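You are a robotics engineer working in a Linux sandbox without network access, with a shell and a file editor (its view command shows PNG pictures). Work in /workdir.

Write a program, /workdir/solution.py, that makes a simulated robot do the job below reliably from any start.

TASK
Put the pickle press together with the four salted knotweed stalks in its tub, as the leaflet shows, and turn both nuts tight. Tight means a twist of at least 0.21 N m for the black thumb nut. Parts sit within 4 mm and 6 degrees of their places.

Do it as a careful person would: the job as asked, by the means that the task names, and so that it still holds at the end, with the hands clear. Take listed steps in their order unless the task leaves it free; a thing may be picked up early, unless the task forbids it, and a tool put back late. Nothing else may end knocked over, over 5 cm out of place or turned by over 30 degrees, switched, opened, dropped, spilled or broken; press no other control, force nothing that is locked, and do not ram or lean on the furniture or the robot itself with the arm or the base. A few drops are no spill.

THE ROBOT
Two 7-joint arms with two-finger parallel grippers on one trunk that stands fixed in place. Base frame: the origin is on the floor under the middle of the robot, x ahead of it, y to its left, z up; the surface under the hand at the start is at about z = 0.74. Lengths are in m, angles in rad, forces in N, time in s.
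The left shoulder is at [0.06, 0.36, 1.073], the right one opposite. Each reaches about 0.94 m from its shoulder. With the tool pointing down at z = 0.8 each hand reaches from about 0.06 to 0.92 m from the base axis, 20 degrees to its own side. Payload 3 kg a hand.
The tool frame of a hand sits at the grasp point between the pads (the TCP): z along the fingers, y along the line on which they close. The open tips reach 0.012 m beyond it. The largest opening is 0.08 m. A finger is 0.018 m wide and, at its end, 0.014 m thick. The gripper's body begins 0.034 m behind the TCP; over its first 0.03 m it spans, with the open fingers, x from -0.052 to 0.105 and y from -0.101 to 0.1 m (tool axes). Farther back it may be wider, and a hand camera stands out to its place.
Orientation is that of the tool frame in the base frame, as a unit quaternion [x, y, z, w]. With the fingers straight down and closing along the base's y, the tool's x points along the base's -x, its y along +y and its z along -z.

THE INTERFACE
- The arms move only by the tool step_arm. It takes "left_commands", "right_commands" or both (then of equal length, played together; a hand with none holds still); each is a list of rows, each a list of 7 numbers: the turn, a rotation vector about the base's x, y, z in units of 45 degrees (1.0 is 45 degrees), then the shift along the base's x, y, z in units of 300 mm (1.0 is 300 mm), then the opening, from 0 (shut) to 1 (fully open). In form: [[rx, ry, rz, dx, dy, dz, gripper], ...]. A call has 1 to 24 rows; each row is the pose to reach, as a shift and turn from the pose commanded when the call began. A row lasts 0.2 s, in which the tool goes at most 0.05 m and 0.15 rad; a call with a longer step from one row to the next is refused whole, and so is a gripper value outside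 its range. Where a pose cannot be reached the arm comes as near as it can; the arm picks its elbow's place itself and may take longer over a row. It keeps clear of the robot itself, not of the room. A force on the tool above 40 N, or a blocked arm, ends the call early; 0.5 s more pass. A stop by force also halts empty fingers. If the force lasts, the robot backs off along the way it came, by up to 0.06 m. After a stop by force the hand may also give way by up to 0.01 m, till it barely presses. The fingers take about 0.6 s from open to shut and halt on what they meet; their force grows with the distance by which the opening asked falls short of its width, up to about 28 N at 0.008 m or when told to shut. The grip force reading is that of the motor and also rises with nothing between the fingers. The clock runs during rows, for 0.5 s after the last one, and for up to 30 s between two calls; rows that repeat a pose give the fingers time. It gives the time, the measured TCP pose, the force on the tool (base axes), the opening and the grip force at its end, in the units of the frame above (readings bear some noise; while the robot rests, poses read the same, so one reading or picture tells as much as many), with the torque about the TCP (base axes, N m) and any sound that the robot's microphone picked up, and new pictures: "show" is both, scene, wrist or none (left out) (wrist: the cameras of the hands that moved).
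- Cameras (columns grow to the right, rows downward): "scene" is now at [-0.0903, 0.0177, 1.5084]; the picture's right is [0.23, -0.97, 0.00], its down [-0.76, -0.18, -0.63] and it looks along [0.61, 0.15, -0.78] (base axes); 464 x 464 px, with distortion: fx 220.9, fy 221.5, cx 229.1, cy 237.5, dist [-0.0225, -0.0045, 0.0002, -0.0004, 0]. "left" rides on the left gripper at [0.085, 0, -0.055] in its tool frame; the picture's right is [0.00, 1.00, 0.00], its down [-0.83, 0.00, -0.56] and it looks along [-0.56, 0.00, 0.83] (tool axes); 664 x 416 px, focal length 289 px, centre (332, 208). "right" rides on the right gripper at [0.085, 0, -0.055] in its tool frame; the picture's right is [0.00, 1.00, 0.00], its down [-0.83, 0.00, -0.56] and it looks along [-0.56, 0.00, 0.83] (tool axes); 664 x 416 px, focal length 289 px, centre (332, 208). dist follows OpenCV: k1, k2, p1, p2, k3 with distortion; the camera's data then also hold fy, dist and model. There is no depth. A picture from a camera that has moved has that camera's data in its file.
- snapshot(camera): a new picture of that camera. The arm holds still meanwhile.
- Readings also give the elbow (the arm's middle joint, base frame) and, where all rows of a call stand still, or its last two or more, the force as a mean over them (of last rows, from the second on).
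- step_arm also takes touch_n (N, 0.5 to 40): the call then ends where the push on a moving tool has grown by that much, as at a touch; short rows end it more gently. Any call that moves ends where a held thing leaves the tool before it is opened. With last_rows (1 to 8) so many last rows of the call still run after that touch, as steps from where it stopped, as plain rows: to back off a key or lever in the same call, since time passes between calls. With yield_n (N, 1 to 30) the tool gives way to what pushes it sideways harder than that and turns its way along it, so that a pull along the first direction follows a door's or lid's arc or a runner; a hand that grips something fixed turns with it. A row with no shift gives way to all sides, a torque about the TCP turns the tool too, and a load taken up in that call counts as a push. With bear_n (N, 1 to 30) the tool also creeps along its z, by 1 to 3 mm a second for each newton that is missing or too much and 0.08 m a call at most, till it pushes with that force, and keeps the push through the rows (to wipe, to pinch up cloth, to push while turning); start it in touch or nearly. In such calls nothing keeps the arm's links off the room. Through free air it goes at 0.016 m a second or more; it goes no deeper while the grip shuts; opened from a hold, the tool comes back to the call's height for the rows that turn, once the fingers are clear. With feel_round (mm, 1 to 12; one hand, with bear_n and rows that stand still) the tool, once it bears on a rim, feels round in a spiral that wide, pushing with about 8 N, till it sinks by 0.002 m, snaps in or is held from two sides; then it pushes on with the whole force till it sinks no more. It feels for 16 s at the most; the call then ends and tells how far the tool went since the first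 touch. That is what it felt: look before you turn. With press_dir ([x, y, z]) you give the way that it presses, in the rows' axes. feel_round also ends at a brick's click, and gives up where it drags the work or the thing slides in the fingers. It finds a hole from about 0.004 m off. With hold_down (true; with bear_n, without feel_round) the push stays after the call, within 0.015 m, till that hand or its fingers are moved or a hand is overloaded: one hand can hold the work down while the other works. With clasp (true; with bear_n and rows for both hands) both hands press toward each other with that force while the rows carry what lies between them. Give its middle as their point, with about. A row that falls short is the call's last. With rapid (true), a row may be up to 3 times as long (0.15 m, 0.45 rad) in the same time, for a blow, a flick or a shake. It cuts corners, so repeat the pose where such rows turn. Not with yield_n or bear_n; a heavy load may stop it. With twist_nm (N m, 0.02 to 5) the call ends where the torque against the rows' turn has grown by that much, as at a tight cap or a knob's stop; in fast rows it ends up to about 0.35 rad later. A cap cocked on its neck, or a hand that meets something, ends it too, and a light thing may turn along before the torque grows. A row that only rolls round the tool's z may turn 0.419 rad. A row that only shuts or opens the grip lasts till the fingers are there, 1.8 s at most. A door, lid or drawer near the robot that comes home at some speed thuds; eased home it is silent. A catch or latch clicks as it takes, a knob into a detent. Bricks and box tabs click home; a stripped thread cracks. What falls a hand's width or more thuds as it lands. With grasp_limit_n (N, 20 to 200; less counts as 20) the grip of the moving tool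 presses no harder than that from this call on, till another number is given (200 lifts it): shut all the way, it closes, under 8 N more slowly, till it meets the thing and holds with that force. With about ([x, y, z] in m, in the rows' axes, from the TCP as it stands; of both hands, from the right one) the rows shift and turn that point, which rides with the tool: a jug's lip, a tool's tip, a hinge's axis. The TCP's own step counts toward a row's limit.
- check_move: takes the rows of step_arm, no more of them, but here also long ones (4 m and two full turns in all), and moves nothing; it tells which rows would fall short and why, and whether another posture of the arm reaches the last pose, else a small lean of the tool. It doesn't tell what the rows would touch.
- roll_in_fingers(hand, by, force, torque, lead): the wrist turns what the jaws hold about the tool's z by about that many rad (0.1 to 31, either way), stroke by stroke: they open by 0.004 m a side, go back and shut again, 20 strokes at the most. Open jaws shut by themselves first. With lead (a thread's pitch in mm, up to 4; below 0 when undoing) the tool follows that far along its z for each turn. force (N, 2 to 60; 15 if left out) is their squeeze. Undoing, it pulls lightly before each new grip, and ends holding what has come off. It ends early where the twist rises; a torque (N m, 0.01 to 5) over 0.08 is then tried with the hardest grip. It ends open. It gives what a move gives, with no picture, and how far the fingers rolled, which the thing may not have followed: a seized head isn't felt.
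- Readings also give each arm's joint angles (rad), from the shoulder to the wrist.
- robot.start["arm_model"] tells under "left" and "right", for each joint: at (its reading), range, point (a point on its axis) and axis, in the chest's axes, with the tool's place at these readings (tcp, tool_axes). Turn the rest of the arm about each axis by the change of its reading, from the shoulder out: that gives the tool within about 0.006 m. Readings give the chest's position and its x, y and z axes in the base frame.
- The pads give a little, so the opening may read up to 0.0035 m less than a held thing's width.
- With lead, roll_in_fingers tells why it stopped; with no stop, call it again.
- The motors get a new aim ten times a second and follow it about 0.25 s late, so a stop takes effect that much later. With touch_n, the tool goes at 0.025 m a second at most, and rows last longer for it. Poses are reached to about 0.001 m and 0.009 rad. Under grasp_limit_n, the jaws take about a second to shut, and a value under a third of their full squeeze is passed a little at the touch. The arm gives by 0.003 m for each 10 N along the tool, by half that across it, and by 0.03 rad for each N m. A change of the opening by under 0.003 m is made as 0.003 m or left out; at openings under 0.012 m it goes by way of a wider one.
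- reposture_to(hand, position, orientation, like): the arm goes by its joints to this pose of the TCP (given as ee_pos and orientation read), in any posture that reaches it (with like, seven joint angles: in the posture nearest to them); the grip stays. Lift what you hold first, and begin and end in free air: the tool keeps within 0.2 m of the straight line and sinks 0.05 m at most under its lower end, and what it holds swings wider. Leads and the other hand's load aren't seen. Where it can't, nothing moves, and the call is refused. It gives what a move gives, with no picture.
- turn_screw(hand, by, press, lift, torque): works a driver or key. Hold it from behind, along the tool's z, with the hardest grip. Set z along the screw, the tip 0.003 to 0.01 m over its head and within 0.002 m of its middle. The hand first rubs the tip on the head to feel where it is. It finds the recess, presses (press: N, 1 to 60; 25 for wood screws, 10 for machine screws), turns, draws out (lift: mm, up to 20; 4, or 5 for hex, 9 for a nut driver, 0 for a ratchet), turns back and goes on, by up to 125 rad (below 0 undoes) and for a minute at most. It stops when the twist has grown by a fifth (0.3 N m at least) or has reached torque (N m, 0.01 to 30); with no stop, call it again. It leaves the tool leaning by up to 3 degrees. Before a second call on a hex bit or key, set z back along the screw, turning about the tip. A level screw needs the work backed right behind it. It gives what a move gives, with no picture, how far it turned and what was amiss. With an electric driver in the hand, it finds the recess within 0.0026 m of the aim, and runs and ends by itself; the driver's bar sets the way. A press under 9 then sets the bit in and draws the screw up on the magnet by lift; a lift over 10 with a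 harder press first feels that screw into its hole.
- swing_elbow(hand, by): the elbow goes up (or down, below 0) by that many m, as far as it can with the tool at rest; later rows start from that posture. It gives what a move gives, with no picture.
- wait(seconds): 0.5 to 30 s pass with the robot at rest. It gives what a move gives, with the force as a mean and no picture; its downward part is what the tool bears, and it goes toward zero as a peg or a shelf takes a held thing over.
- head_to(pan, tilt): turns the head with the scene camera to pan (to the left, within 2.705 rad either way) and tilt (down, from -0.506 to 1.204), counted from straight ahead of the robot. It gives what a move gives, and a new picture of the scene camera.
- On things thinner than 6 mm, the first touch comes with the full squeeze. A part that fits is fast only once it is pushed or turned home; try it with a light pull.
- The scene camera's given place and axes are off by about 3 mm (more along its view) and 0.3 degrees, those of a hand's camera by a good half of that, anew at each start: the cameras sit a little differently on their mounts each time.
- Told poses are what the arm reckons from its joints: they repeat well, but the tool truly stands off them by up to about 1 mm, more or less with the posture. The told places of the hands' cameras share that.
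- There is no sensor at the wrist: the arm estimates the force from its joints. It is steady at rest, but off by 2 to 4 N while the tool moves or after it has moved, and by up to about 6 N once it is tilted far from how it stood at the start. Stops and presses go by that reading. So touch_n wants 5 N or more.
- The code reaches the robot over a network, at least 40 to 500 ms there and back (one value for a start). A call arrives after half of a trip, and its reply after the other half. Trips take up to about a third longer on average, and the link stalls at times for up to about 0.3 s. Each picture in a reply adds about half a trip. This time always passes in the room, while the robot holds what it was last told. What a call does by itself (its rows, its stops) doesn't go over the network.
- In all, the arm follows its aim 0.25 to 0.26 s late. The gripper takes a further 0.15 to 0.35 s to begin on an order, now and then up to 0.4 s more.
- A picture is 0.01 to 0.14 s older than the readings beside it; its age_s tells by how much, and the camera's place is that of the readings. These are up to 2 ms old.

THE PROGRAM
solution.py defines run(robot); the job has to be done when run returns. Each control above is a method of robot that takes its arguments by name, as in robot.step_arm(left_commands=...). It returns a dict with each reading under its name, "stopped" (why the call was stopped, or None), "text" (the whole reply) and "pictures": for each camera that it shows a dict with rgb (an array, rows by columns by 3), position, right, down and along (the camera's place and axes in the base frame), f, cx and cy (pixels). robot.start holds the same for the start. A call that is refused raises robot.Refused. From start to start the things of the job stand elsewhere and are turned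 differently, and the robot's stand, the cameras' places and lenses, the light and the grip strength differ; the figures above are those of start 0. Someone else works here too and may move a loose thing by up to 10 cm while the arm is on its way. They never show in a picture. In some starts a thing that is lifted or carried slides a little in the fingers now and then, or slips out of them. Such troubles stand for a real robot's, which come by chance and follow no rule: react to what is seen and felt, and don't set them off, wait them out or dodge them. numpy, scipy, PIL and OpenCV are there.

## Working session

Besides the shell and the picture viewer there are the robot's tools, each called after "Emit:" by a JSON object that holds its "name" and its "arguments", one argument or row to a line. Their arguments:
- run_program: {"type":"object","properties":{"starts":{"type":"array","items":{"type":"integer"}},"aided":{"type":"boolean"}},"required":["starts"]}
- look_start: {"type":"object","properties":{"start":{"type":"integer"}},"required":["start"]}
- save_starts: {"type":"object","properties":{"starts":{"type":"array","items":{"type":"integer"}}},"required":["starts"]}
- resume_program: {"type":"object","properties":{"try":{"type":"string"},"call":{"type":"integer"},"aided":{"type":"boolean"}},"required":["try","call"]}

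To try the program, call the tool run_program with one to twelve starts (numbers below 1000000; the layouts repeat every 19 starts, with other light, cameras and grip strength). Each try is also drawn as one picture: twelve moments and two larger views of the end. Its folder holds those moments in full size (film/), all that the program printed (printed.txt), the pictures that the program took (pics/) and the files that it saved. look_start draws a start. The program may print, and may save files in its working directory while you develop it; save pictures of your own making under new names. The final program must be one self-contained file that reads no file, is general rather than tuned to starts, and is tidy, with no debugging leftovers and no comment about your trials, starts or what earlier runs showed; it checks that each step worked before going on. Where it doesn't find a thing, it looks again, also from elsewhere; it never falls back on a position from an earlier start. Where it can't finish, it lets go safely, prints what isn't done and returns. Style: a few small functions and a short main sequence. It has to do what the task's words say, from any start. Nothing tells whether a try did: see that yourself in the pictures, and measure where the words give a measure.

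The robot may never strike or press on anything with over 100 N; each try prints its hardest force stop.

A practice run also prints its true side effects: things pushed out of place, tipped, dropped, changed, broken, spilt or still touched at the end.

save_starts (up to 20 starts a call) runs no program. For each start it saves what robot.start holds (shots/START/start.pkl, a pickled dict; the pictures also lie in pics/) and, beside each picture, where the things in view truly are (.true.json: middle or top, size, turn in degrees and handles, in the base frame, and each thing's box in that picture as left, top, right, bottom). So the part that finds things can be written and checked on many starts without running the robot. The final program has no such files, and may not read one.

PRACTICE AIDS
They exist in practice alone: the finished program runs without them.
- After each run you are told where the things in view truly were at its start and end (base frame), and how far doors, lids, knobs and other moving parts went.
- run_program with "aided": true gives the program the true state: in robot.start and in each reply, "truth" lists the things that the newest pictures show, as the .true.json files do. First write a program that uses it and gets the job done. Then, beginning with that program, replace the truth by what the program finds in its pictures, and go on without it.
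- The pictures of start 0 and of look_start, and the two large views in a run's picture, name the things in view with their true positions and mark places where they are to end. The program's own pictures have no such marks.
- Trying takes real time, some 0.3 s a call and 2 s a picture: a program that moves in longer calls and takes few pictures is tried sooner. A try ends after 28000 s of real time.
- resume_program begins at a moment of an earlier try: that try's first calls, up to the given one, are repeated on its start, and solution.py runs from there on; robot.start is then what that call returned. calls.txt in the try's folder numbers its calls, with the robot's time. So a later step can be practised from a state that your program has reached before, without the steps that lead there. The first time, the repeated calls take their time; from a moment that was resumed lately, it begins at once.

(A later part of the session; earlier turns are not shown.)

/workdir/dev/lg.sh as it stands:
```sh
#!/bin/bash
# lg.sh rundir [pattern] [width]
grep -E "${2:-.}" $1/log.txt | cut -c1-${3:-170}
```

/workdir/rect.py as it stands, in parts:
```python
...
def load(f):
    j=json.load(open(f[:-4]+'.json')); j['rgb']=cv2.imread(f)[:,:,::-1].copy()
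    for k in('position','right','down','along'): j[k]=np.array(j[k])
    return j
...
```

```bash
cd /workdir && cat src/c_vision.py
```

```text
# ---------------------------------------------------------------- seeing

MOUNT = shift(0.085, 0, -0.055) @ turn(-np.arctan2(85, 125) * Y) @ turn(90 * DEG * Z)
CELL = 3 * MM


@dataclass(eq=False)
class Thing:
    model: Model
    pose: np.ndarray
    spread: np.ndarray = None          # covariance of its shift and turn, in the base's axes
    match: float = 0.0                 # the share of its edges that the pictures showed

    @property
    def solids(self):
        return self.model.solids.at(self.pose)


def spread_of(shifts, turns, axes=np.eye(4), lever=(0, 0, 0)):
    """A covariance from deviations in mm and degrees along a pose's axes, for a point on a lever."""
    deviations = np.r_[np.ones(3) * shifts * MM, np.ones(3) * turns * DEG]
    rotate = np.kron(np.eye(2), axes[:3, :3])
    rotate[:3, 3:] = np.cross(axes[:3, :3].T, lever).T
    return rotate @ np.diag(deviations ** 2) @ rotate.T


def sample(image, pixels):
    flat = pixels.reshape(-1, pixels.shape[-2], 2).astype(np.float32)
    out = cv2.remap(image, flat, None, cv2.INTER_LINEAR, borderMode=cv2.BORDER_REPLICATE)
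    return out.reshape(pixels.shape[:-1] + image.shape[2:])


def balanced(rgb):
    """Redness, yellowness and lightness, measured from the prevailing grey of the table."""
    log = np.log(cv2.GaussianBlur(rgb, (0, 0), 1.0) + 4)
    colour = log @ np.array([[1, 0, 1 / 3], [-1.55, 1, 1 / 3], [0.55, -1, 1 / 3]], np.float32)
    some = colour[::4, ::4].reshape(-1, 3)
    grey = np.array([0, 0.03, np.percentile(some[:, 2], 65)])
    for width in (0.12, 0.08, 0.06, 0.05, 0.05):
        weight = np.exp(-0.5 * (((some - grey) / (0.6 * width, width, 0.4)) ** 2).sum(1))
        grey = weight @ some / weight.sum()
    return np.moveaxis(colour - grey.astype(np.float32), -1, 0)


class View:
    """A picture of a hand camera that truly sits at `mount` on its tool."""

    def __init__(self, picture, opening, mount):
        told = shift(*picture["position"])
        told[:3, :3] = Rotation.from_matrix(np.array([picture[k] for k in ("right", "down", "along")]).T).as_matrix()
        self.tool = told @ inv(MOUNT)
        self.pose = self.tool @ mount
        self.eye = self.pose[:3, 3]
        self.focus, self.centre = picture["f"], np.array([picture["cx"], picture["cy"]]) - 0.5
        self.fingers = fingers(opening).at(self.tool)
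        rgb = np.asarray(picture["rgb"], np.float32)
        self.shape = np.array(rgb.shape[1::-1])
        self.colour = balanced(rgb)
        self.image = cv2.GaussianBlur(rgb, (0, 0), 0.7)

    def project(self, points):
        local = (points - self.eye) @ self.pose[:3, :3]
        return self.centre + self.focus * local[..., :2] / np.maximum(local[..., 2:], 1e-3)

    def holds(self, pixels, margin=4):
        return ((pixels > margin) & (pixels < self.shape - margin)).all(-1)

    def free(self, solids):
        """A mask of the pixels that neither the fingers nor these boxes cover."""
        mask = np.ones(self.shape[::-1], np.float32)
        corners = np.array(list(itertools.product((-1, 1), repeat=3)))
        covers = union(self.fingers, *solids)
        for pose, half in zip(covers.pose, covers.half):
            pixels = self.project(apply(pose, corners * (half + 1.5 * MM)))
            cv2.fillConvexPoly(mask, cv2.convexHull(np.clip(pixels, -2e4, 2e4).astype(np.int32)), 0)
        return mask

    def contrast(self, edges, reach):
        """How sharply the colour changes across each edge sample, at half pixels to either side."""
        pixels = self.project(edges[:, :3])
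        along = unit(self.project(edges[:, :3] + 0.1 * MM * edges[:, 3:6]) - pixels)
        across = along[:, ::-1] * (1, -1)
        steps = np.arange(-reach - 1, reach + 1.1, 0.5)
        spots = pixels[:, None] + steps[:, None] * across[:, None] + np.arange(-2, 3)[:, None, None, None] * along[:, None]
        profile = sample(self.image, spots).mean(0)
        change = (profile[:, 2:] - profile[:, :-2]) / (profile.mean((1, 2), keepdims=True) + 20)
        light = change.mean(2)
        return across, steps[1:-1], np.sqrt(light ** 2 + 4 * ((change - light[..., None]) ** 2).sum(2))


def outlines(edges, eye):
    """The edge samples as seen from this eye, and which of them show: a rounded edge only as an outline."""
    sight = unit(edges[:, :3] - eye)
    across = np.cross(edges[:, 3:6], sight)
    radius, crest = np.linalg.norm(edges[:, 6:], axis=1), (unit(across) * edges[:, 6:]).sum(1)
    shows = (np.abs(crest) >= np.sqrt(0.5) * radius) & (np.linalg.norm(across, axis=1) > 0.3)
    return np.hstack([edges[:, :3] + unit(across) * (radius * np.sign(crest))[:, None], edges[:, 3:]]), shows


def visible_edges(model, pose, view, others):
    """The model's edge samples, in its own frame, that this view should show."""
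    edges, keep = outlines(model.edges, apply(inv(pose), view.eye))
    points = apply(pose, edges[:, :3])
    keep &= view.holds(view.project(points))
    if keep.any():
        covers = union(view.fingers, *others, *([] if model.clear else [model.solids.at(pose)]))
        keep[keep] = covers.entry(view.eye, points[keep]) >= 1
    return edges[keep]


def strongest(view, edges, reach):
    """For each edge sample: the way across it, and the offset and strength of the likeliest edge there."""
    across, steps, change = view.contrast(edges, reach)
    peak = (change[:, 1:-1] >= change[:, :-2]) & (change[:, 1:-1] > change[:, 2:])
    merit = peak * np.sqrt(change[:, 1:-1]) * np.exp(-(steps[1:-1] / reach) ** 2)
    best = merit.argmax(1) + 1
    a, b, c = (change[np.arange(len(best)), best + k] for k in (-1, 0, 1))
    offset = steps[best] + 0.25 * np.clip((a - c) / np.minimum(a - 2 * b + c, -1e-9), -1, 1)
    return across, offset, peak.any(1) * ramp(b, 0.01, 0.04)


def pull(thing, pose, view, edges, reach):
    """What one view tells of the pose: normal equations, eased for the view's own errors."""
    world = carried(pose, edges)
    points = world[:, :3]
    across, offset, strength = strongest(view, world, reach)
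    nudged = view.project(points + 1e-5 * np.eye(3)[:, None]) - view.project(points)
    slope = (nudged * across).sum(2).T / 1e-5
    slope = np.hstack([slope, np.cross(points - pose[:3, 3], slope)])
    weighted = slope.T * strength / (1 + (offset / (0.3 * reach)) ** 2) ** 2
    sight = pose[:3, 3] - view.eye
    blur = 0.25 * MM / thing.model.size
    error = spread_of(0.15 + 2 * np.linalg.norm(sight), blur / DEG)
    error[:3, :3] += blur ** 2 * np.outer(sight, sight)
    ease = np.linalg.inv(np.eye(6) + weighted @ slope @ error)
    return ease @ weighted @ slope, ease @ weighted @ offset


def coarse(thing, seen):
    """The pose within the thing's spread whose edges lie best on those of the views."""
    tables = []
    for view, edges in seen:
        world = carried(thing.pose, edges)
        across, steps, change = view.contrast(world, 30)
        merit = cv2.GaussianBlur(np.sqrt(np.minimum(change, 0.2)), (13, 1), 2.0)
        tables.append((view, world[:, :3], across, merit))
    random = np.random.default_rng(0)
    root = np.linalg.cholesky(thing.spread + 1e-12 * np.eye(6))
    kept = np.zeros((1, 6))
    for width, keep in ((1.2, 12), (0.5, 8), (0.25, 4), (0.12, 1)):
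        tried = np.vstack([kept, kept[random.integers(len(kept), size=300)] + width * random.normal(size=(300, 6))])
        change = tried @ root.T
        turns = Rotation.from_rotvec(change[:, 3:]).as_matrix().transpose(0, 2, 1)
        merits = []
        for view, points, across, merit in tables:
            shifted = (points - thing.pose[:3, 3]) @ turns + thing.pose[:3, 3] + change[:, None, :3]
            offset = ((view.project(shifted) - view.project(points)) * across).sum(2)
            merits.append(merit[np.arange(len(points)), np.clip(np.rint(2 * offset) + 61, 0, 122).astype(int)])
        kept = tried[np.argsort(0.002 * (tried ** 2).sum(1) - np.hstack(merits).mean(1))[:keep]]
    change = root @ kept[0]
    return moved(thing.pose, change[:3], change[3:])


def fit(thing, views, others):
    """The thing with its pose drawn onto the edges in the views, as far as its spread allows."""
    def seen_from(pose):
        pairs = [(view, visible_edges(thing.model, pose, view, others)) for view in views]
        return [(view, edges) for view, edges in pairs if len(edges) >= 12]

    seen = seen_from(thing.pose)
    pose = coarse(thing, seen) if seen else thing.pose
    seen = seen_from(pose)
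    if not seen:
        return replace(thing, match=0.0)
    trust = np.linalg.inv(thing.spread)
    for reach in (5, 4, 3, 3, 2.5, 2.5):
        pulls = [pull(thing, pose, view, edges, reach) for view, edges in seen]
        strayed = np.r_[pose[:3, 3] - thing.pose[:3, 3], rotvec(thing.pose, pose)]
        spread = np.linalg.inv(trust + sum(p[0] for p in pulls))
        change = spread @ (sum(p[1] for p in pulls) - trust @ strayed)
        pose = moved(pose, change[:3], change[3:])
    found = [strongest(view, carried(pose, edges), 3) for view, edges in seen]
    match = np.concatenate([strength / (1 + (offset / 1.2) ** 2) for _, offset, strength in found]).mean()
    return Thing(thing.model, pose, (spread + spread.T) / 2, match)


def best_fit(thing, views, others):
    """Like fit, but it also tries the turns that a nut's lobes or the tub's sides are easily taken for."""
    spins, spread = (0,), thing.spread
    if thing.model is NUT:
        spins, spread = (0, -20, 20), spread + spread_of(0, (0, 0, 10), thing.pose)
    elif thing.model is TUB and spread[5, 5] > (4.5 * DEG) ** 2:
        spins = 0, 90
    tries = [Thing(thing.model, thing.pose @ turn(a * DEG * Z), spread) for a in spins]
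    return max((fit(t, views, others) for t in tries), key=lambda t: t.match)


def refit(model, pose, spreads, view, others):
    """The fit near this pose; each wider spread must clearly better the narrower ones."""
    best = None
    for spread in spreads:
        if not best or best.match < 0.8:
            tried = best_fit(Thing(model, pose, spread), [view], others)
            best = tried if not best or tried.match > best.match + 0.17 else best
    return best


def spots(model, views, things, level, area):
    """Where, and turned how, the model's colour patterns show in the views, as (score, pose)."""
    masked = [t.solids for t in things if t.model in (LEAFLET, model)]
    xs, ys = (np.arange(low - 0.2, high + 0.2, CELL) for low, high in area)
    cells = np.stack(np.meshgrid(xs, ys, [level], indexing="ij"), -1)[:, :, 0]
    cues = [(view, np.dstack([model.cue(*view.colour) * free, free]))
            for view in views for free in [np.pad(view.free(masked)[2:-2, 2:-2], 2)]]

    @lru_cache(None)
    def plan(z):
        total = sum(sample(cue, view.project(cells + z * Z)) for view, cue in cues)
        return np.dstack([total[..., 0] / np.maximum(total[..., 1], 0.5), np.minimum(total[..., 1], 1)])

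    rim = int(0.2 / CELL)
    found = []
    for rank, (stance, marks, turns) in enumerate(model.stances):
        scores = []
        for yaw in turns:
            sums = np.zeros((2, len(xs) - 2 * rim, len(ys) - 2 * rim, 2), np.float32)
            for (x, y, z), weight in zip(apply(turn(yaw * Z), marks[:, :3]), marks[:, 3]):
                i, j = np.clip(np.rint(np.array([x, y]) / CELL).astype(int) + rim, 0, 2 * rim)
                sums[int(weight < 0)] += np.float32(abs(weight)) * plan(round(z, 3))[i:i + sums.shape[1], j:j + sums.shape[2]]
            means = sums[..., 0] / np.maximum(sums[..., 1], 0.01)
            scores.append((means[0] - means[1]) * ramp(sums[..., 1].min(0), 0.3, 0.8))
        scores = np.array(scores)
        best = scores.max(0)
        for i, j in np.argwhere((best == cv2.dilate(best, np.ones((9, 9)))) & (best > 0.2)):
            where = shift(*cells[i + rim, j + rim]) @ turn(turns[scores[:, i, j].argmax()] * Z)
            found.append((np.tanh(1.5 * best[i, j]) * 0.92 ** rank, where @ stance))
    return sorted(found, key=lambda spot: -spot[0])


AREA = (0.2, 0.9), (-0.6, 0.6)
TABLETOP = box((0, 1500), both(1500), (-200, 0)).at(shift(z=TABLE))


def heights(points, ground):
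    """How high the ground is under each of these points."""
    above = points * (1, 1, 0) + (TABLE + 0.03) * Z
    return TABLE + 0.03 - 0.1 * ground.entry(above, above - 0.1 * Z) + 0.25 * MM


def lowest_rest(points, middle, ground):
    """The rise and the two tilts that bring these points to rest on the ground with their middle lowest."""
    tops = heights(points, ground)
    if np.ptp(tops) < MM:
        return tops.max() - points[:, 2].min(), 0, 0
    x, y, _ = (points - middle).T
    lifts = np.c_[np.ones(len(x)), y, -x]
    return linprog((1, 0, 0), -lifts, points[:, 2] - tops, bounds=[both(1), both(0.25), both(0.25)]).x


def resting(model, pose, things):
    """The thing about at this spot, as it would rest on the table, the boards and the base."""
    points = apply(pose, model.solids.skin(0.3 * model.size))
    points = points[points[:, 2] < points[:, 2].min() + 12 * MM]
    slabs = [t.solids.first() for t in things if t.model in (BOARD, TRAY, BASE) and not model.large]
    rests = np.array([lowest_rest(points + slip, pose[:3, 3] + slip, union(TABLETOP, *slabs))
                      for slip in 4 * MM * np.array([X, Y, -X, -Y])])
    tilts = np.c_[rests[:, 1:], np.zeros(4)]
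    changes = np.c_[np.outer(rests[:, 0], Z), tilts - np.outer(tilts @ pose[:3, 2], pose[:3, 2])]
    wide, tilt = 4 + 60 * model.size, 2 if tilts.any() else 0.5
    spread = spread_of((wide, wide, 0.4 + 0.4 * tilt), (tilt, tilt, 5)) + np.cov(changes.T)
    return Thing(model, moved(pose, *changes.mean(0).reshape(2, 3)), spread)


def on_table(model, views, things):
    """Guesses at things of this model that lie about, as (score, thing)."""
    return ((score, resting(model, pose, things)) for score, pose in spots(model, views, things, TABLE + 4 * MM, AREA))


def on_press(model, views, things):
    """Guesses at things of this model that have come down somewhere on the press, as (score, thing)."""
    found = [spot for base in things if base.model is BASE for level in TABLE + np.arange(20, 110, 8) * MM
             for spot in spots(model, views, things, level, [(v - 0.11, v + 0.11) for v in base.pose[:2, 3]])]
    return ((score, Thing(model, pose, spread_of(6, (10, 10, 6)))) for score, pose in sorted(found, key=lambda s: -s[0]))


def overlap(a, b):
    """Whether two things would reach well into one another."""
    core = replace(a.solids, half=np.maximum(a.solids.half - 4 * MM, 1e-4))
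    solids = b.solids.first() if b.model is BASE else b.solids
    return solids.distance(core.skin(0.3 * a.model.size)).min() < 0


def detect(model, views, things, count, where=on_table):
    """Up to so many further things of this model that the views show, the surest first."""
    others = [t.solids for t in things if not t.model.clear]
    alike = [t for t in things if t.model.cue is model.cue]
    guesses = ((score, guess) for score, guess in where(model, views, things) if not any(overlap(guess, t) for t in alike))
    fitted = []
    for score, guess in itertools.islice(guesses, count * len(model.stances) + 3):
        thing = best_fit(guess, views, others)
        fitted.append((thing.match * score, thing))
    parts = [t for t in things if not t.model.large and not model.large]
    found = []
    for merit, thing in sorted(fitted, key=lambda pair: -pair[0]):
        if merit > 0.4 and not any(overlap(thing, other) for other in alike + parts + found):
            found.append(thing)
    return found[:count]


def calibrate(pictures):
    """Where a hand's camera truly sits, from how it sees the open fingers."""
    view = View({**pictures[0], "rgb": np.mean([p["rgb"] for p in pictures], 0)}, 1.0, MOUNT)
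    pads = fit(Thing(PADS, view.tool, spread_of(2, 0.15)), [view], [])
    return inv(pads.pose) @ view.pose
```

```bash
cd /workdir && cat src/a_geom.py src/b_models.py
```

```text
"""Assemble the pickle press as its leaflet shows and tighten both thumb nuts.

Every part has a small 3-D model. The hand cameras find the parts by colour and
locate them by fitting the models' edges; grasps are chosen against the same models.
"""
import itertools
import math
from bisect import bisect
from contextlib import suppress
from copy import copy
from dataclasses import dataclass, replace
from functools import lru_cache

import cv2
import numpy as np
from scipy.optimize import linprog
from scipy.spatial.transform import Rotation

MM = 0.001
DEG = np.pi / 180
X, Y, Z = np.eye(3)
TABLE = 0.74


# ---------------------------------------------------------------- geometry

def shift(x=0.0, y=0.0, z=0.0):
    pose = np.eye(4)
    pose[:3, 3] = x, y, z
    return pose


def turn(vector):
    pose = np.eye(4)
    pose[:3, :3] = cv2.Rodrigues(np.asarray(vector, float))[0]
    return pose


def inv(pose):
    out = np.eye(4)
    out[:3, :3] = pose[:3, :3].T
    out[:3, 3] = -pose[:3, :3].T @ pose[:3, 3]
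    return out


def apply(pose, points):
    return points @ pose[:3, :3].T + pose[:3, 3]


def unit(v):
    return v / np.maximum(np.linalg.norm(v, axis=-1, keepdims=True), 1e-12)


def angle(a, b):
    return np.arccos(np.clip(unit(a) @ unit(b), -1, 1))


def wrap(a, period=2 * np.pi):
    return (a + period / 2) % period - period / 2


def rotvec(a, b):
    """The turn, about the base's axes, that takes pose a to pose b."""
    return Rotation.from_matrix(b[:3, :3] @ a[:3, :3].T).as_rotvec()


def moved(pose, by=(0, 0, 0), turned=(0, 0, 0)):
    """The pose turned about its own origin and shifted, both in the base's axes."""
    out = turn(turned) @ pose
    out[:3, 3] = pose[:3, 3] + by
    return out


def raised(pose, by):
    return moved(pose, by * Z)


def backed(tool, by):
    return tool @ shift(z=-by)


def heading(pose):
    return np.arctan2(pose[1, 0], pose[0, 0])


def upright(pose, z):
    """The pose set level at this height."""
    return shift(*pose[:2, 3], z) @ turn(heading(pose) * Z)


def gap(a, b):
    return np.linalg.norm(a[:3, 3] - b[:3, 3])


def both(half):
    return -half, half


def ramp(value, zero, one):
    return np.clip((value - zero) / (one - zero), 0, 1)


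@dataclass
class Solids:
    """Boxes and cylinders (along z), each given by its middle's pose and its half sizes."""
    pose: np.ndarray
    half: np.ndarray
    round: np.ndarray

    def at(self, pose):
        return Solids(pose @ self.pose, self.half, self.round)

    def first(self):
        return Solids(self.pose[:1], self.half[:1], self.round[:1])

    def local(self, points):
        return (points - self.pose[:, None, :3, 3]) @ self.pose[:, :3, :3]

    def outside(self, points):
        """Signed distances, solids by points."""
        q = np.abs(self.local(points))
        q[self.round, :, 0] = np.hypot(q[self.round, :, 0], q[self.round, :, 1])
        q[self.round, :, 1] = -1
        q -= self.half[:, None]
        deepest = np.maximum(np.maximum(q[..., 0], q[..., 1]), q[..., 2])
        q = np.maximum(q, 0)
        return np.sqrt(np.einsum("snk,snk->sn", q, q)) + np.minimum(deepest, 0)

    def distance(self, points):
        return self.outside(points).min(0, initial=1)

    def near(self, points, reach):
        """Those of the solids that come within this reach of any of the points."""
        keep = self.outside(points).min(1) < reach
        return Solids(self.pose[keep], self.half[keep], self.round[keep])

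    def entry(self, starts, ends):
        """How far along each ray it first enters a solid: below 1 if before its end."""
        origin = self.local(np.atleast_2d(starts))
        ray = self.local(ends) - origin + 1e-12
        half = self.half[:, None] - 0.25 * MM
        a, b = (-half - origin) / ray, (half - origin) / ray
        enter, leave = np.minimum(a, b).max(2), np.maximum(a, b).min(2)
        square = (ray[..., :2] ** 2).sum(2)
        mid = -(ray[..., :2] * origin[..., :2]).sum(2) / square
        spread = mid ** 2 - ((origin[..., :2] ** 2).sum(2) - half[..., 0] ** 2) / square
        root = np.where(self.round[:, None], np.sqrt(np.maximum(spread, 0)), np.inf)
        enter, leave = np.maximum(enter, mid - root), np.minimum(leave, mid + root)
        return np.where((enter < leave) & (leave > 0), enter, 1).min(0, initial=1)

    def skin(self, step):
        """Points all over the surfaces, about a step apart."""
        out = []
        for pose, half, is_round in zip(self.pose, self.half, self.round):
            axes = [np.linspace(-1, 1, int(np.ceil(2 * h / step)) + 1) for h in half]
            q = np.stack(np.meshgrid(*axes), -1).reshape(-1, 3)
            q = q[np.abs(q).max(1) == 1]
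            if is_round:
                q[:, :2] = unit(q[:, :2]) * np.abs(q[:, :2]).max(1, keepdims=True)
            out.append(apply(pose, q * half))
        return np.vstack(out)


def union(*solids):
    return Solids(*(np.concatenate([getattr(s, key) for s in solids]) for key in ("pose", "half", "round")))


def box(xs, ys, zs):
    """A box between these bounds, in mm."""
    bounds = np.array([xs, ys, zs]) * MM
    return Solids(shift(*bounds.mean(1))[None], np.ptp(bounds, axis=1)[None] / 2, np.array([False]))


def cylinder(radius, zs, x=0.0, y=0.0):
    """An upright cylinder, in mm."""
    return replace(box((x - radius, x + radius), (y - radius, y + radius), zs), round=np.array([True]))


# ---------------------------------------------------------------- models (sizes in mm)

SIDES = tuple(itertools.product((-1, 1), repeat=2))


def line(a, b, count, bulge=(0, 0, 0)):
    """Samples along an edge. A row holds a point, the edge's direction and, if the edge is
    rounded, the way from the middle of the rounding to its crest."""
    a, b = np.array(a) * MM, np.array(b) * MM
    share = 0.04 + 0.92 * (np.arange(count)[:, None] + 0.5) / count
    return np.hstack([a + share * (b - a), np.tile(np.r_[unit(b - a), np.array(bulge) * MM], (count, 1))])


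def rectangle(xs, ys, z, counts=(14, 14), out=0.0, up=0.0):
    return np.vstack([line((xs[0], y, z), (xs[1], y, z), counts[0], (0, s * out, up)) for s, y in zip(both(1), ys)]
                     + [line((x, ys[0], z), (x, ys[1], z), counts[1], (s * out, 0, up)) for s, x in zip(both(1), xs)])


def ring(radius, z, x=0.0, count=16, lobe=0.0, out=0.0, up=0.0):
    def at(a):
        r = radius + lobe * np.cos(6 * a)
        return np.stack([x + r * np.cos(a), r * np.sin(a), np.full(count, z)], 1) * MM
    a = np.arange(count) * 2 * np.pi / count
    along = unit(at(a + 1e-3) - at(a - 1e-3))
    return np.hstack([at(a), along, (out * np.cross(along, Z) + up * Z) * MM])


def posts(hx, hy, zs, radius, count, x=0.0):
    """The four rounded upright edges of a block, or the outline of a cylinder."""
    return np.vstack([line(*((x + s * hx, t * hy, z) for z in zs), count, radius * unit(np.array([s, t, 0])))
                      for s, t in SIDES])


def carried(pose, edges):
    return np.hstack([apply(pose, edges[:, :3]), edges[:, 3:6] @ pose[:3, :3].T, edges[:, 6:] @ pose[:3, :3].T])


def pattern(inside, outside):
    """Points (mm) that should and should not have a thing's colour, with their weights."""
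    return np.vstack([np.c_[np.array(points) * MM, np.full(len(points), sign / len(points))]
                      for points, sign in ((inside, 1), (outside, -1))])


def border(hx, hy, z, x=0.0):
    nx, ny = (int(np.clip(h / 7, 2, 7)) for h in (hx, hy))
    return rectangle((x - hx, x + hx), both(hy), z, (nx, ny))[:, :3] / MM


def patch(hx, hy, z, edge=4.0):
    return pattern(border(hx - edge, hy - edge, z), border(hx + edge, hy + edge, z))


def circles(radii, levels):
    return np.vstack([ring(r, z, count=8)[:, :3] / MM for r in radii for z in levels])


def wood(red, yellow, light):
    return ramp(red, 0.03, 0.09)


def pine(red, yellow, light):
    return ramp(yellow, 0.07, 0.15) * ramp(red, 0.09, 0.05)


def green(red, yellow, light):
    return ramp(red, -0.12, -0.22) * ramp(red + 0.55 * yellow, 0.06, 0.02)


def bamboo(red, yellow, light):
    return ramp(red, -0.01, -0.06) * ramp(yellow, 0.2, 0.3) * ramp(red + 0.55 * yellow, 0.02, 0.06)


def glass(red, yellow, light):
    return np.clip(-red / 0.05, -0.5, 1.5) * ramp(yellow, 0.3, 0.2) * ramp(light, -1.4, -1.0)


def white(red, yellow, light):
    return np.clip(light, -1, 0.7) / 0.5 - 3 * np.abs(yellow)


def black(red, yellow, light):
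    return np.clip(-light, -0.7, 1.2) - 2 * np.clip(yellow, 0, 0.6)


@dataclass(eq=False)
class Model:
    name: str
    solids: Solids
    edges: np.ndarray
    cue: object = None                 # how well a colour suits it
    stances: tuple = ()                # (pose on a level top, colour pattern, yaws to try)
    clear: bool = False                # can be seen through
    size: float = 0.05                 # the half size that its distance is judged by

    @property
    def large(self):
        return self.size > 0.07


def yaws(span, step):
    return np.arange(0, span, step) * DEG


LYING = turn(90 * DEG * Y)
LEAN = shift(0, -3 * MM, 4 * MM) @ turn(57.2 * DEG * X)
ROD_X, ROD_TOP, BASE_TOP = 83, 115, 19

BASE = Model(
    "base",
    union(box(both(106.9), both(64.7), (0, BASE_TOP)),
          *(box((s * 61.3, s * 66.1), both(56.2), (BASE_TOP, 27)) for s in (-1, 1)),
          *(box((s * 30, s * 61.3), (t * 51.2, t * 56.2), (BASE_TOP, 27)) for s, t in SIDES),
          *(cylinder(3.9, (BASE_TOP, ROD_TOP), s * ROD_X) for s in (-1, 1))),
    np.vstack([rectangle(both(x), both(64.6), z, (22, 16)) for x, z in ((106.7, 0), (107, 18.8))]
              + [line((s * x, -50, 27.1), (s * x, 50, 27.1), 8) for s in (-1, 1) for x in (61.1, 66)]
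              + [line((s * 32, t * y, 27.1), (s * 60, t * y, 27.1), 3) for s, t in SIDES for y in (51.2, 56.2)]
              + [ring(3.8, 114.8, x, 8) for x in both(ROD_X)] + [posts(0, 0, (25, 113), 3.8, 16, x) for x in both(ROD_X)]),
    wood, ((shift(), patch(107, 65, 14, 5), yaws(180, 4)),), size=0.08)

TUB = Model(
    "tub",
    union(box(both(60), both(50), (0, 3.8)),
          *(box((s * 57.2, s * 60), both(50), (0, 45)) for s in (-1, 1)),
          *(box(both(60), (s * 47.2, s * 50), (0, 45)) for s in (-1, 1))),
    np.vstack([rectangle(both(58.5), both(48.5), 43.4, (18, 18), out, 1.06) for out in both(1.06)]
              + [rectangle(both(56.2), both(46.2), 3.8, (18, 18), 2.7, -2.7), posts(53.5, 43.5, (5, 42), 6.5, 8)]),
    glass, ((shift(), patch(62, 52, 22, 8), yaws(180, 5)),), clear=True)

GRID = Model(
    "grid",
    union(box(both(55.4), both(44.1), (0, 4.1)), box(both(3.3), both(42.2), (0, 19)),
          *(box((s * a, s * b), both(44.1), (0, 11.9)) for s in (-1, 1) for a, b in ((22.7, 29.2), (48.8, 55.4))),
          *(box(both(55.4), (s * 40.9, s * 44.1), (0, 11.9)) for s in (-1, 1))),
    np.vstack([rectangle(both(55.3), both(44), 11.9), rectangle(both(3.3), both(42.2), 19, (1, 10))]
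              + [line((s * x, -38, 11.9), (s * x, 38, 11.9), 8) for s in (-1, 1) for x in (22.7, 29.2, 48.8)]
              + [line((s * a, t * 40.9, 11.9), (s * (a + 17), t * 40.9, 11.9), 3) for s, t in SIDES for a in (4, 30)]
              + [rectangle((x - 1.9, x + 1.9), both(30), 4.1, (1, 5)) for x in (-39, -13, 13, 39)]),
    white, ((shift(), pattern([(x, y, 12) for x in (-52, -26, 0, 26, 52) for y in (-36, -18, 0, 18, 36)]
                              + [(x, y, 12) for x in (-39, -13, 13, 39) for y in both(42)],
                              [(x, y, 4) for x in (-39, -13, 13, 39) for y in (-26, -13, 0, 13, 26)]
                              + list(border(60, 49, 4))), yaws(180, 4)),))

PLATE = Model(
    "plate",
    union(box(both(55.3), both(45.2), (0, 7)), box(both(29.4), both(11.5), (0, 34.8))),
    np.vstack([rectangle(both(55), both(45), z, out=0.2, up=up) for z, up in ((0.3, -0.2), (6.7, 0.2))]
              + [rectangle(both(28.5), both(10.5), 33.7, (10, 5), 1, 1), posts(28.5, 10.5, (9, 32), 1.4, 4),
                 posts(55, 45, (1, 7), 0.3, 2)]),
    wood, ((shift(), patch(55.5, 45, 6), yaws(180, 5)),))

BAR = Model(
    "bar", box(both(99.8), both(15.8), (0, 15.8)),
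    np.vstack([rectangle(both(99.7), both(15.8), z, (26, 6)) for z in (0, 15.7)]
              + [ring(4.6, 15.7, s * ROD_X) for s in (-1, 1)]),
    wood, ((shift(), patch(100, 16, 10, 5), yaws(180, 3)),))

SLEEVE = Model(
    "sleeve", cylinder(10.4, both(30.2)),
    np.vstack([ring(r, s * z) for r, z in ((10.4, 30.2), (4.4, 30.8)) for s in (-1, 1)] + [posts(0, 0, both(29), 10.5, 16)]),
    bamboo, ((shift(z=30.7 * MM), pattern(circles([5], (12, 30, 48)), circles([17], (12, 30, 48))), (0,)),
             (shift(z=10.4 * MM) @ LYING, patch(30.5, 10.4, 10, 4.5), yaws(180, 10))), size=0.02)

STALK = Model(
    "stalk", cylinder(8.5, both(36)),
    np.vstack([ring(6.8, s * 35.1, out=1.2, up=s * 1.2) for s in (-1, 1)] + [posts(0, 0, both(34), 8.5, 16)]),
    green, ((shift(z=8.5 * MM) @ LYING, patch(37, 9, 8.5), yaws(180, 7.5)),), size=0.025)

NUT_MARKS = pattern(circles([12], [15]), circles((5, 7, 22), [15]))
KEELED = shift(-7 * MM, 0, 7.2 * MM) @ turn(51 * DEG * Y)
NUT = Model(
    "nut", union(cylinder(15, (7.9, 16.8)), cylinder(9.3, (0, 7.9))),
    np.vstack([ring(15.9, z, 0, 36, 0.9) for z in (8, 16)] + [ring(r, z) for r, z in ((4, 17.2), (8.3, 17.2), (9.3, 0))]),
    black, ((shift(), NUT_MARKS, (0,)),
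            (shift(z=17 * MM) @ turn(180 * DEG * X), NUT_MARKS, (0,)),
            (KEELED, pattern(apply(KEELED, ring(12, 16)[:, :3]) / MM, apply(KEELED, ring(6, 17)[:, :3]) / MM),
             yaws(360, 20))), size=0.015)

BOARD = Model(
    "pickling board",
    union(box(both(150), both(125), (0, 9)),
          *(box((x - 3, x + 3), (y - 6, y + 6), (9, 17)) for x in (53, 97) for y in range(-1, 112, 28))),
    np.vstack([rectangle(both(150), both(125), z, (24, 24)) for z in (0, 8)]),
    pine, ((shift(), patch(150, 125, 8, 6), yaws(180, 3) - np.pi),), size=0.1)

TRAY = Model(
    "fittings board",
    union(box(both(64.6), both(124.6), (0, 9)), *(cylinder(4, (9, 26), -30, y) for y in (35, 90))),
    np.vstack([rectangle(both(64.5), both(124.5), z, (14, 24)) for z in (0, 8.5)]),
    pine, ((shift(), patch(65, 125, 8, 6), yaws(180, 3) - np.pi),), size=0.1)

LEAFLET = Model(
    "leaflet",
    union(box(both(210), (-2, 310), (-4, 0)).at(LEAN), box(both(210), (60, 195), (0, 90))),
    carried(LEAN, np.vstack([rectangle(both(210), (0, 305), 0, (20, 20)), rectangle((43, 156.6), (10.7, 79.4), 0)])),
    wood, ((shift(), pattern(*(apply(LEAN, np.array([(x, y, 0) for x, y in points]) * MM) / MM for points in (
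        [(x, y) for x in (55, 100, 145) for y in (20, 70)] + [(-135, 45), (-70, 20)]
        + [(x + dx, 115) for x in (-152, -50, 50, 152) for dx in (-28, 28)],
        [(x, y) for x in (-180, -25, 30, 170) for y in (20, 70)] + [(x, 115) for x in (-101, 0, 101)]))),
        yaws(84, 3) - 132 * DEG),), size=0.1)

PADS = Model(
    "pads", box(both(1), both(1), both(1)),
    np.vstack([line((a[0], s * a[1], a[2]), (b[0], s * b[1], b[2]), 8) for s in (-1, 1) for a, b in (
        ((8.8, 40.4, 9.4), (8.8, 49, 9.4)), ((8.8, 49.3, 9.3), (8.8, 49.3, -5.4)),
        ((8, 48.1, -5.8), (-8.5, 48.4, -5.6)), ((-8.8, 47.9, -5.6), (-8.8, 40.9, -5.6)))]), size=0.2)


def fingers(opening):
    """Both fingers in the tool's frame."""
    a = opening / 2 / MM
    return union(*(box(both(hx), (s * (a + inner), s * (a + outer)), zs) for s in (-1, 1) for hx, inner, outer, zs in (
        (9, 0, 14.3, (-6, 12)), (9.5, 5, 18.5, (-12, -6)), (10, 9, 22.5, (-18, -12)), (10.5, 10, 27, (-36, -18)))))
```

```bash
cd /workdir && ls runs/021_start32; cat runs/021_start32/printed.txt | head -30; dev/lg.sh runs/021_start32 . 260 | awk -F'[][ ]' '$2>360 && $2<470' | head -60; sed -n 410,430p runs/021_start32/calls.txt
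```

```text
calls.txt
film
film.png
log.txt
pics
printed.txt
recs.pkl
solution.py
Taking stock again: the right arm was stopped: stopped in row 1 (right hand): the arm was blocked (forearm on something outside); the commanded pose is now the measured one.
The press is put together and both nuts are tight.
[366 466s]  draw_up True idle 0.23 turned 29 0.11 0.15 0.19 0.01' 0.31' 0.46 0.18 0.46 0.44 0.45 0.50 w 0.0282 Fz 1.2
[369 468s]  refit press m0.74/0.70 d[ 0.6 -0.3 -0. ] r[-0.  -0.1 -0.1] err[ 0.4 -0.1 -0. ] yaw-96
[369 468s]  refit base m0.72 d[-0.1 -0.1 -0. ] r[-0.  -0.1 -0. ] err[ 0.4 -0.2 -0. ] yaw-96
[369 468s]  refit nut m0.90 d[-0.   0.  -0.2] r[ 0. -0. -0.] err[ 0.7 -0.6 -0.5] yaw142
[369 468s]  nut height -0.27 count -0.06
[369 468s] TIGHTEN
[374 480s]  refit press m0.75/0.75 d[0.2 0.1 0.1] r[-0.   0.  -0.1] err[ 0.7 -0.1  0.1] yaw-96
[374 480s]  refit base m0.83 d[ 0.2 -0.1  0. ] r[ 0.1  0.  -0.1] err[ 0.8 -0.3  0. ] yaw-96
[374 480s]  refit nut m0.90 d[0.  0.1 0.2] r[-0.  -0.   0.2] err[0.3 0.2 0.4] yaw174
[374 480s]  nut height 7.70 count 7.55
[390 506s]   step {'twist_nm': 0.3} stopped in row 9 (right hand): the torque grew by the amount asked; the commanded pose is   T 0.09 F [-1.7, -1.1, 0.0] w 0.0279 q7 1.19 z 0.8615
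[405 520s]  draw_up False idle 0.21 turned 66 -0.01 -0.09 -0.08 -0.02' -0.05' -0.02' -0.09' -0.13' -0.15' -0.19' -0.07' -0.06' -0.02' w 0.0279 Fz 0.1
[416 544s]   step {}  {'the right forearm leant on something, up to 25 N': ''} T 0.18 F [-1.0, -0.1, -1.6] w 0.0459 q7 -2.512 z 0.8617
[417 544s]   step {}  {'the right forearm leant on something, up to 21 N': ''} T 0.2 F [-0.7, 0.7, -1.7] w 0.0459 q7 -2.492 z 0.8587
[418 546s]   step {}  {'the right forearm leant on something, up to 10 N': ''} T 0.28 F [-0.7, 0.3, -1.5] w 0.0279 q7 -2.491 z 0.859
[421 553s]   step {} stopped in row 11 (right hand): the arm was blocked (forearm on something outside); the co {'the right forearm leant on something, up to 14 N': ''} T 0.12 F [-0.9, 0.4, -0.9] w 0.0459 q7 -2.384 z 0.8584
[422 554s]   step {}  {'the right forearm leant on something, up to 23 N': ''} T 0.21 F [-0.6, 0.3, -1.1] w 0.0459 q7 -2.478 z 0.8589
[423 556s]   step {}  {'the right forearm leant on something, up to 24 N': ''} T 0.22 F [-1.7, -1.0, -0.9] w 0.0282 q7 -2.487 z 0.8591
[424 558s]   step {'twist_nm': 0.3}  {'the right forearm leant on something, up to 22 N': ''} T 0.16 F [-1.6, -0.2, -0.5] w 0.0282 q7 1.356 z 0.8585
[426 563s]   step {} stopped in row 11 (right hand): the arm was blocked (forearm on something outside); the co {'the right forearm leant on something, up to 16 N': ''} T -0.01 F [-0.5, -0.2, -0.5] w 0.0462 q7 -2.347 z 0.8588
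[427 565s]   step {} stopped in row 1 (right hand): the arm was blocked (forearm on something outside); the com {'the right forearm leant on something, up to 42 N': '', 'hardest press of base, trunk or arm so far': '42 N'} T 0.15 F [-0.4, 0.2, -0.9] w 0.0462 q
[427 565s] TROUBLE the right arm was stopped: stopped in row 1 (right hand): the arm was blocked (forearm on something outside); the commanded pose is now the measured one
[428 566s]   step {'touch_n': 8}  {'hardest press of base, trunk or arm so far': '42 N'} T 0.07 F [0.2, 0.5, -1.4] w 0.0462 q7 -2.517 z 0.8877
[429 568s]   step {}  {'hardest press of base, trunk or arm so far': '42 N'} T -0.14 F [-1.8, 1.7, -0.8] w 0.08 q7 -2.616 z 1.0297
[430 573s]   step {}  {'hardest press of base, trunk or arm so far': '42 N'} T 0.12 F [-2.2, 0.3, -1.1] w 0.08 q7 -0.438 z 1.03
[431 576s]   step {}  {'hardest press of base, trunk or arm so far': '42 N'} T 0.03 F [-2.2, 0.6, -0.5] w 0.08 q7 0.428 z 1.0305
[433 578s]   step {}  {'hardest press of base, trunk or arm so far': '42 N'} T 0.14 F [-1.4, -0.2, -0.4] w 0.08 q7 0.248 z 1.0509
[434 579s]   step {}  {'hardest press of base, trunk or arm so far': '42 N'} T 0.08 F [-1.9, -0.9, 0.7] w 0.08 q7 0.25 z 1.0305
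[436 581s]   step {}  {'hardest press of base, trunk or arm so far': '42 N'} T 0.27 F [-1.9, 0.9, -1.0] w 0.08 q7 0.019 z 1.0303
[437 582s]   step {}  {'hardest press of base, trunk or arm so far': '42 N'} T 0.25 F [-1.3, 0.6, -1.0] w 0.08 q7 0.093 z 0.9704
[439 584s]   step {}  {'hardest press of base, trunk or arm so far': '42 N'} T 0.08 F [-1.2, 0.0, -1.3] w 0.08 q7 -0.031 z 1.0304
[440 585s]   step {}  {'hardest press of base, trunk or arm so far': '42 N'} T 0.11 F [-2.2, 0.2, 0.2] w 0.08 q7 0.028 z 0.9703
[441 585s] identify True lea0.79 pic0.75 fit0.89 seated 12 | stalkerr[ 0.6 -3.4  0. ] yaw174 stalkerr[ 0.8 -3.6 -0. ] yaw174
[441 585s] TIGHTEN
[442 589s]   step {}  {'hardest press of base, trunk or arm so far': '42 N'} T 0.07 F [-2.4, 0.8, -1.6] w 0.08 q7 0.012 z 1.0503
[443 591s]   step {}  {'hardest press of base, trunk or arm so far': '42 N'} T 0.06 F [-0.3, 0.2, -1.3] w 0.08 q7 -0.508 z 1.0498
[444 593s]   step {}  {'hardest press of base, trunk or arm so far': '42 N'} T 0.1 F [0.7, 1.4, -0.3] w 0.0459 q7 0.834 z 0.971
[445 594s]   step {}  {'hardest press of base, trunk or arm so far': '42 N'} T 0.11 F [-1.0, 0.8, 0.3] w 0.0459 q7 0.824 z 0.9194
[446 594s]  refit press m0.78/0.77 d[ 0.5 -0.2  0. ] r[-0.  -0.1  0.4] err[-0.1 -0.7  0. ] yaw-96
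[446 594s]  refit base m0.77 d[-0.1 -0.1  0. ] r[ 0.  -0.1  0. ] err[-0.1 -0.8  0. ] yaw-96
[446 594s]  refit nut m0.88 d[-0.  0.  0.] r[ 0. -0.  2.] err[ 0.8 -0.2 -0.3] yaw142
[446 594s]  nut height -0.05 count -0.06
[447 595s]   step {}  {'hardest press of base, trunk or arm so far': '42 N'} T 0.05 F [-0.3, -0.7, -0.3] w 0.0459 q7 0.756 z 0.8807
[448 596s]   step {}  {'hardest press of base, trunk or arm so far': '42 N'} T 0.12 F [-0.8, -1.0, -0.4] w 0.0459 q7 0.759 z 0.8795
[449 598s]   step {'touch_n': 8}  {'hardest press of base, trunk or arm so far': '42 N'} T 0.12 F [-0.4, -1.4, 1.4] w 0.0459 q7 0.698 z 0.8552
[450 598s]   step {}  {'hardest press of base, trunk or arm so far': '42 N'} T 0.09 F [0.4, -1.6, 1.4] w 0.0459 q7 0.668 z 0.8552
[451 599s]   step {}  {'hardest press of base, trunk or arm so far': '42 N'} T 0.22 F [0.6, -1.5, 0.2] w 0.0459 q7 0.635 z 0.8552
[452 600s]   step {}  {'hardest press of base, trunk or arm so far': '42 N'} T 0.23 F [0.9, -0.8, 0.0] w 0.0459 q7 0.607 z 0.8552
[453 601s]   step {}  {'hardest press of base, trunk or arm so far': '42 N'} T 0.17 F [0.9, -0.8, 0.0] w 0.0459 q7 0.576 z 0.8553
[454 602s]   step {}  {'hardest press of base, trunk or arm so far': '42 N'} T 0.2 F [0.5, -1.3, 0.0] w 0.0459 q7 0.546 z 0.8553
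[455 602s]   step {}  {'hardest press of base, trunk or arm so far': '42 N'} T 0.13 F [0.4, -1.3, 0.2] w 0.0459 q7 0.515 z 0.8553
[456 603s]   step {}  {'hardest press of base, trunk or arm so far': '42 N'} T 0.11 F [-0.2, -0.2, 0.3] w 0.0459 q7 0.709 z 0.8556
[457 605s]   step {}  {'hardest press of base, trunk or arm so far': '42 N'} T -0.04 F [-2.9, 0.3, 0.6] w 0.0282 q7 0.707 z 0.8556
[458 606s]   step {'twist_nm': 0.3}  {'hardest press of base, trunk or arm so far': '42 N'} T 0.12 F [-2.7, 0.4, 1.6] w 0.0282 q7 0.707 z 0.8556
[459 608s]   step {'bear_n': 12}  {'hardest press of base, trunk or arm so far': '42 N'} T 0.08 F [-7.0, 6.1, 16.7] w 0.0282 q7 0.703 z 0.8556
[460 608s]   step {'bear_n': 12}  {'hardest press of base, trunk or arm so far': '42 N'} T 0.65 F [-5.1, 4.6, 12.9] w 0.0279 q7 0.684 z 0.8555
[461 609s]   step {'bear_n': 12}  {'hardest press of base, trunk or arm so far': '42 N'} T 0.78 F [-4.6, 4.0, 10.6] w 0.0279 q7 0.658 z 0.8554
[462 610s]   step {'bear_n': 12}  {'hardest press of base, trunk or arm so far': '42 N'} T 0.76 F [-5.7, 5.4, 13.5] w 0.0279 q7 0.625 z 0.8554
[463 611s]   step {'bear_n': 12}  {'hardest press of base, trunk or arm so far': '42 N'} T 0.89 F [-3.9, 1.6, 9.2] w 0.0282 q7 0.593 z 0.8554
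[464 612s]   step {'bear_n': 1}  {'hardest press of base, trunk or arm so far': '42 N'} T 0.53 F [2.1, -1.0, -0.2] w 0.0282 q7 0.583 z 0.8554
410 529.9 s step_arm
411 531.1 s step_arm
412 533.9 s step_arm
413 535.6 s step_arm
414 539.3 s step_arm
415 540.7 s step_arm
416 543.5 s step_arm
417 544.3 s step_arm
418 546.0 s step_arm
419 548.9 s step_arm
420 550.1 s step_arm
421 553.2 s step_arm
422 554.0 s step_arm
423 555.7 s step_arm
424 558.5 s step_arm
425 559.8 s step_arm
426 562.8 s step_arm
427 564.7 s step_arm
428 566.5 s step_arm
429 568.0 s step_arm
430 573.4 s step_arm
```

View /workdir/runs/021_start32/film.png

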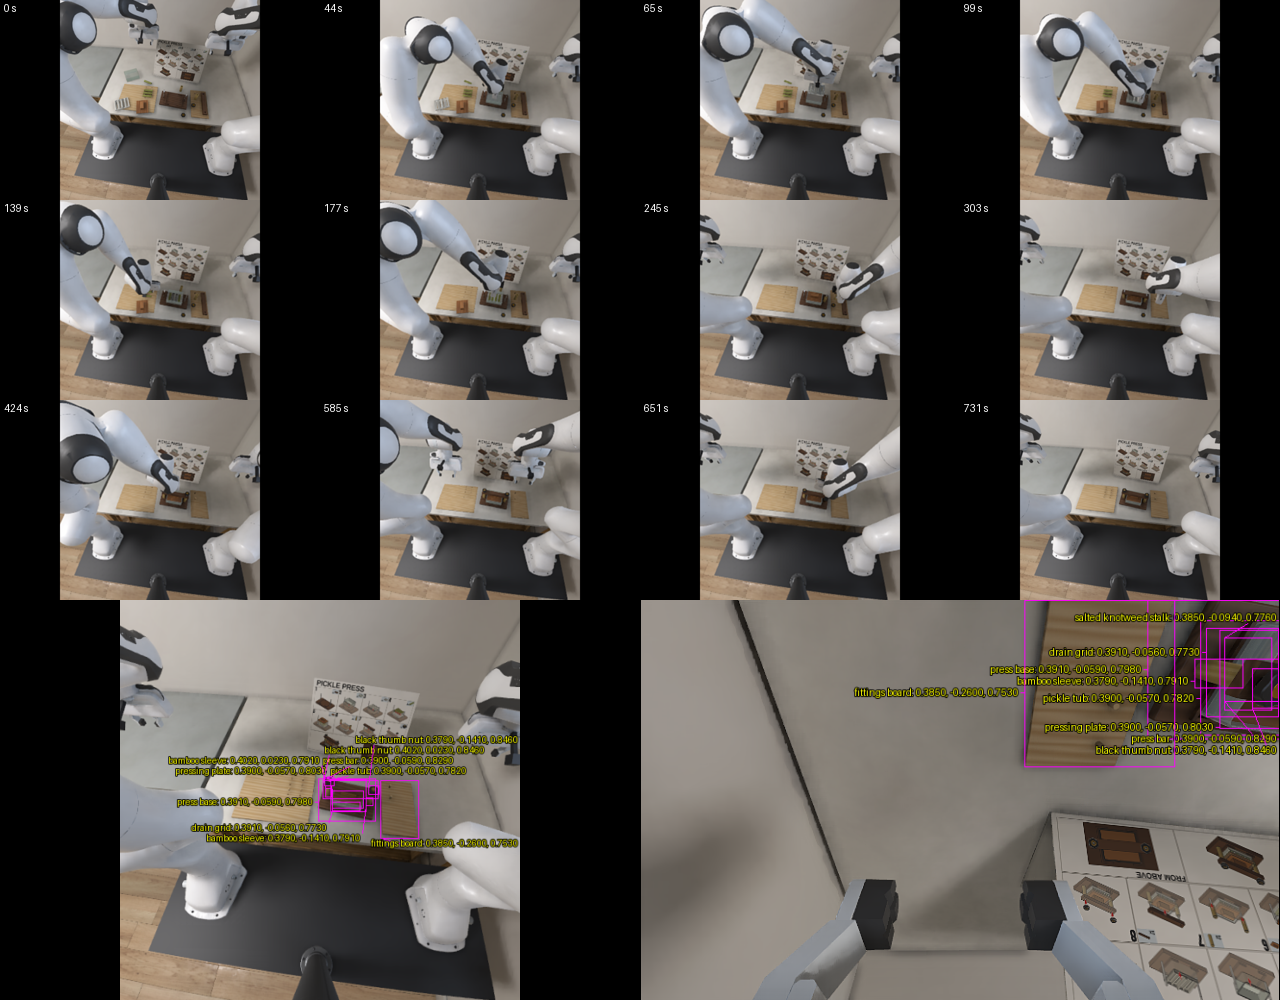

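```bash
cd /workdir && grep -l "leant" runs/*/log.txt; grep -c "leant" runs/02*/log.txt runs/019*/log.txt; python3 - <<'E'
import pickle,numpy as np
np.set_printoptions(suppress=True,precision=4)
s=pickle.load(open('shots/0/start.pkl','rb'))
am=s['arm_model']
print(type(am), am.keys())
import json
print(json.dumps(am['right'])[:2500])
E
```

```text
runs/021_start32/log.txt
runs/021_start21/log.txt:0
runs/021_start26/log.txt:0
runs/021_start29/log.txt:0
runs/021_start30/log.txt:0
runs/021_start32/log.txt:9
runs/021_start35/log.txt:0
runs/021_start36/log.txt:0
runs/021_start37/log.txt:0
runs/021_start38/log.txt:0
runs/021_start39/log.txt:0
runs/019_start19/log.txt:0
runs/019_start28/log.txt:0
runs/019_start32/log.txt:0
runs/019_start33/log.txt:0
<class 'dict'> dict_keys(['left', 'right'])
{"at": [0.19897, 0.07295, 0.0843, 2.04396, -0.00716, 1.02294, 0.28763], "range": [[-2.86234, 2.86234], [-1.72788, 1.72788], [-2.86234, 2.86234], [0.10472, 3.03687], [-2.86234, 2.86234], [-0.57596, 3.12414], [-3.64774, 2.07694]], "point": [[0.06, -0.36, 0.0], [0.06, -0.36, 0.0], [0.0826, -0.3555, 0.3152], [0.1616, -0.3324, 0.3092], [0.5176, -0.228, 0.1803], [0.5176, -0.228, 0.1803], [0.6022, -0.2031, 0.0735]], "axis": [[0.0, 0.0, 1.0], [-0.1977, 0.9803, 0.0], [0.0714, 0.0144, 0.9973], [-0.2793, 0.9602, 0.0061], [0.8198, 0.2418, -0.5191], [-0.2829, 0.9591, 0.0], [0.002, 0.0006, -1.0]], "slides": [false, false, false, false, false, false, false], "tcp": [0.6024, -0.203, -0.0265], "tool_axes": [[-1.0, 0.0009, -0.002], [0.0009, 1.0, 0.0006], [0.002, 0.0006, -1.0]]}
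```

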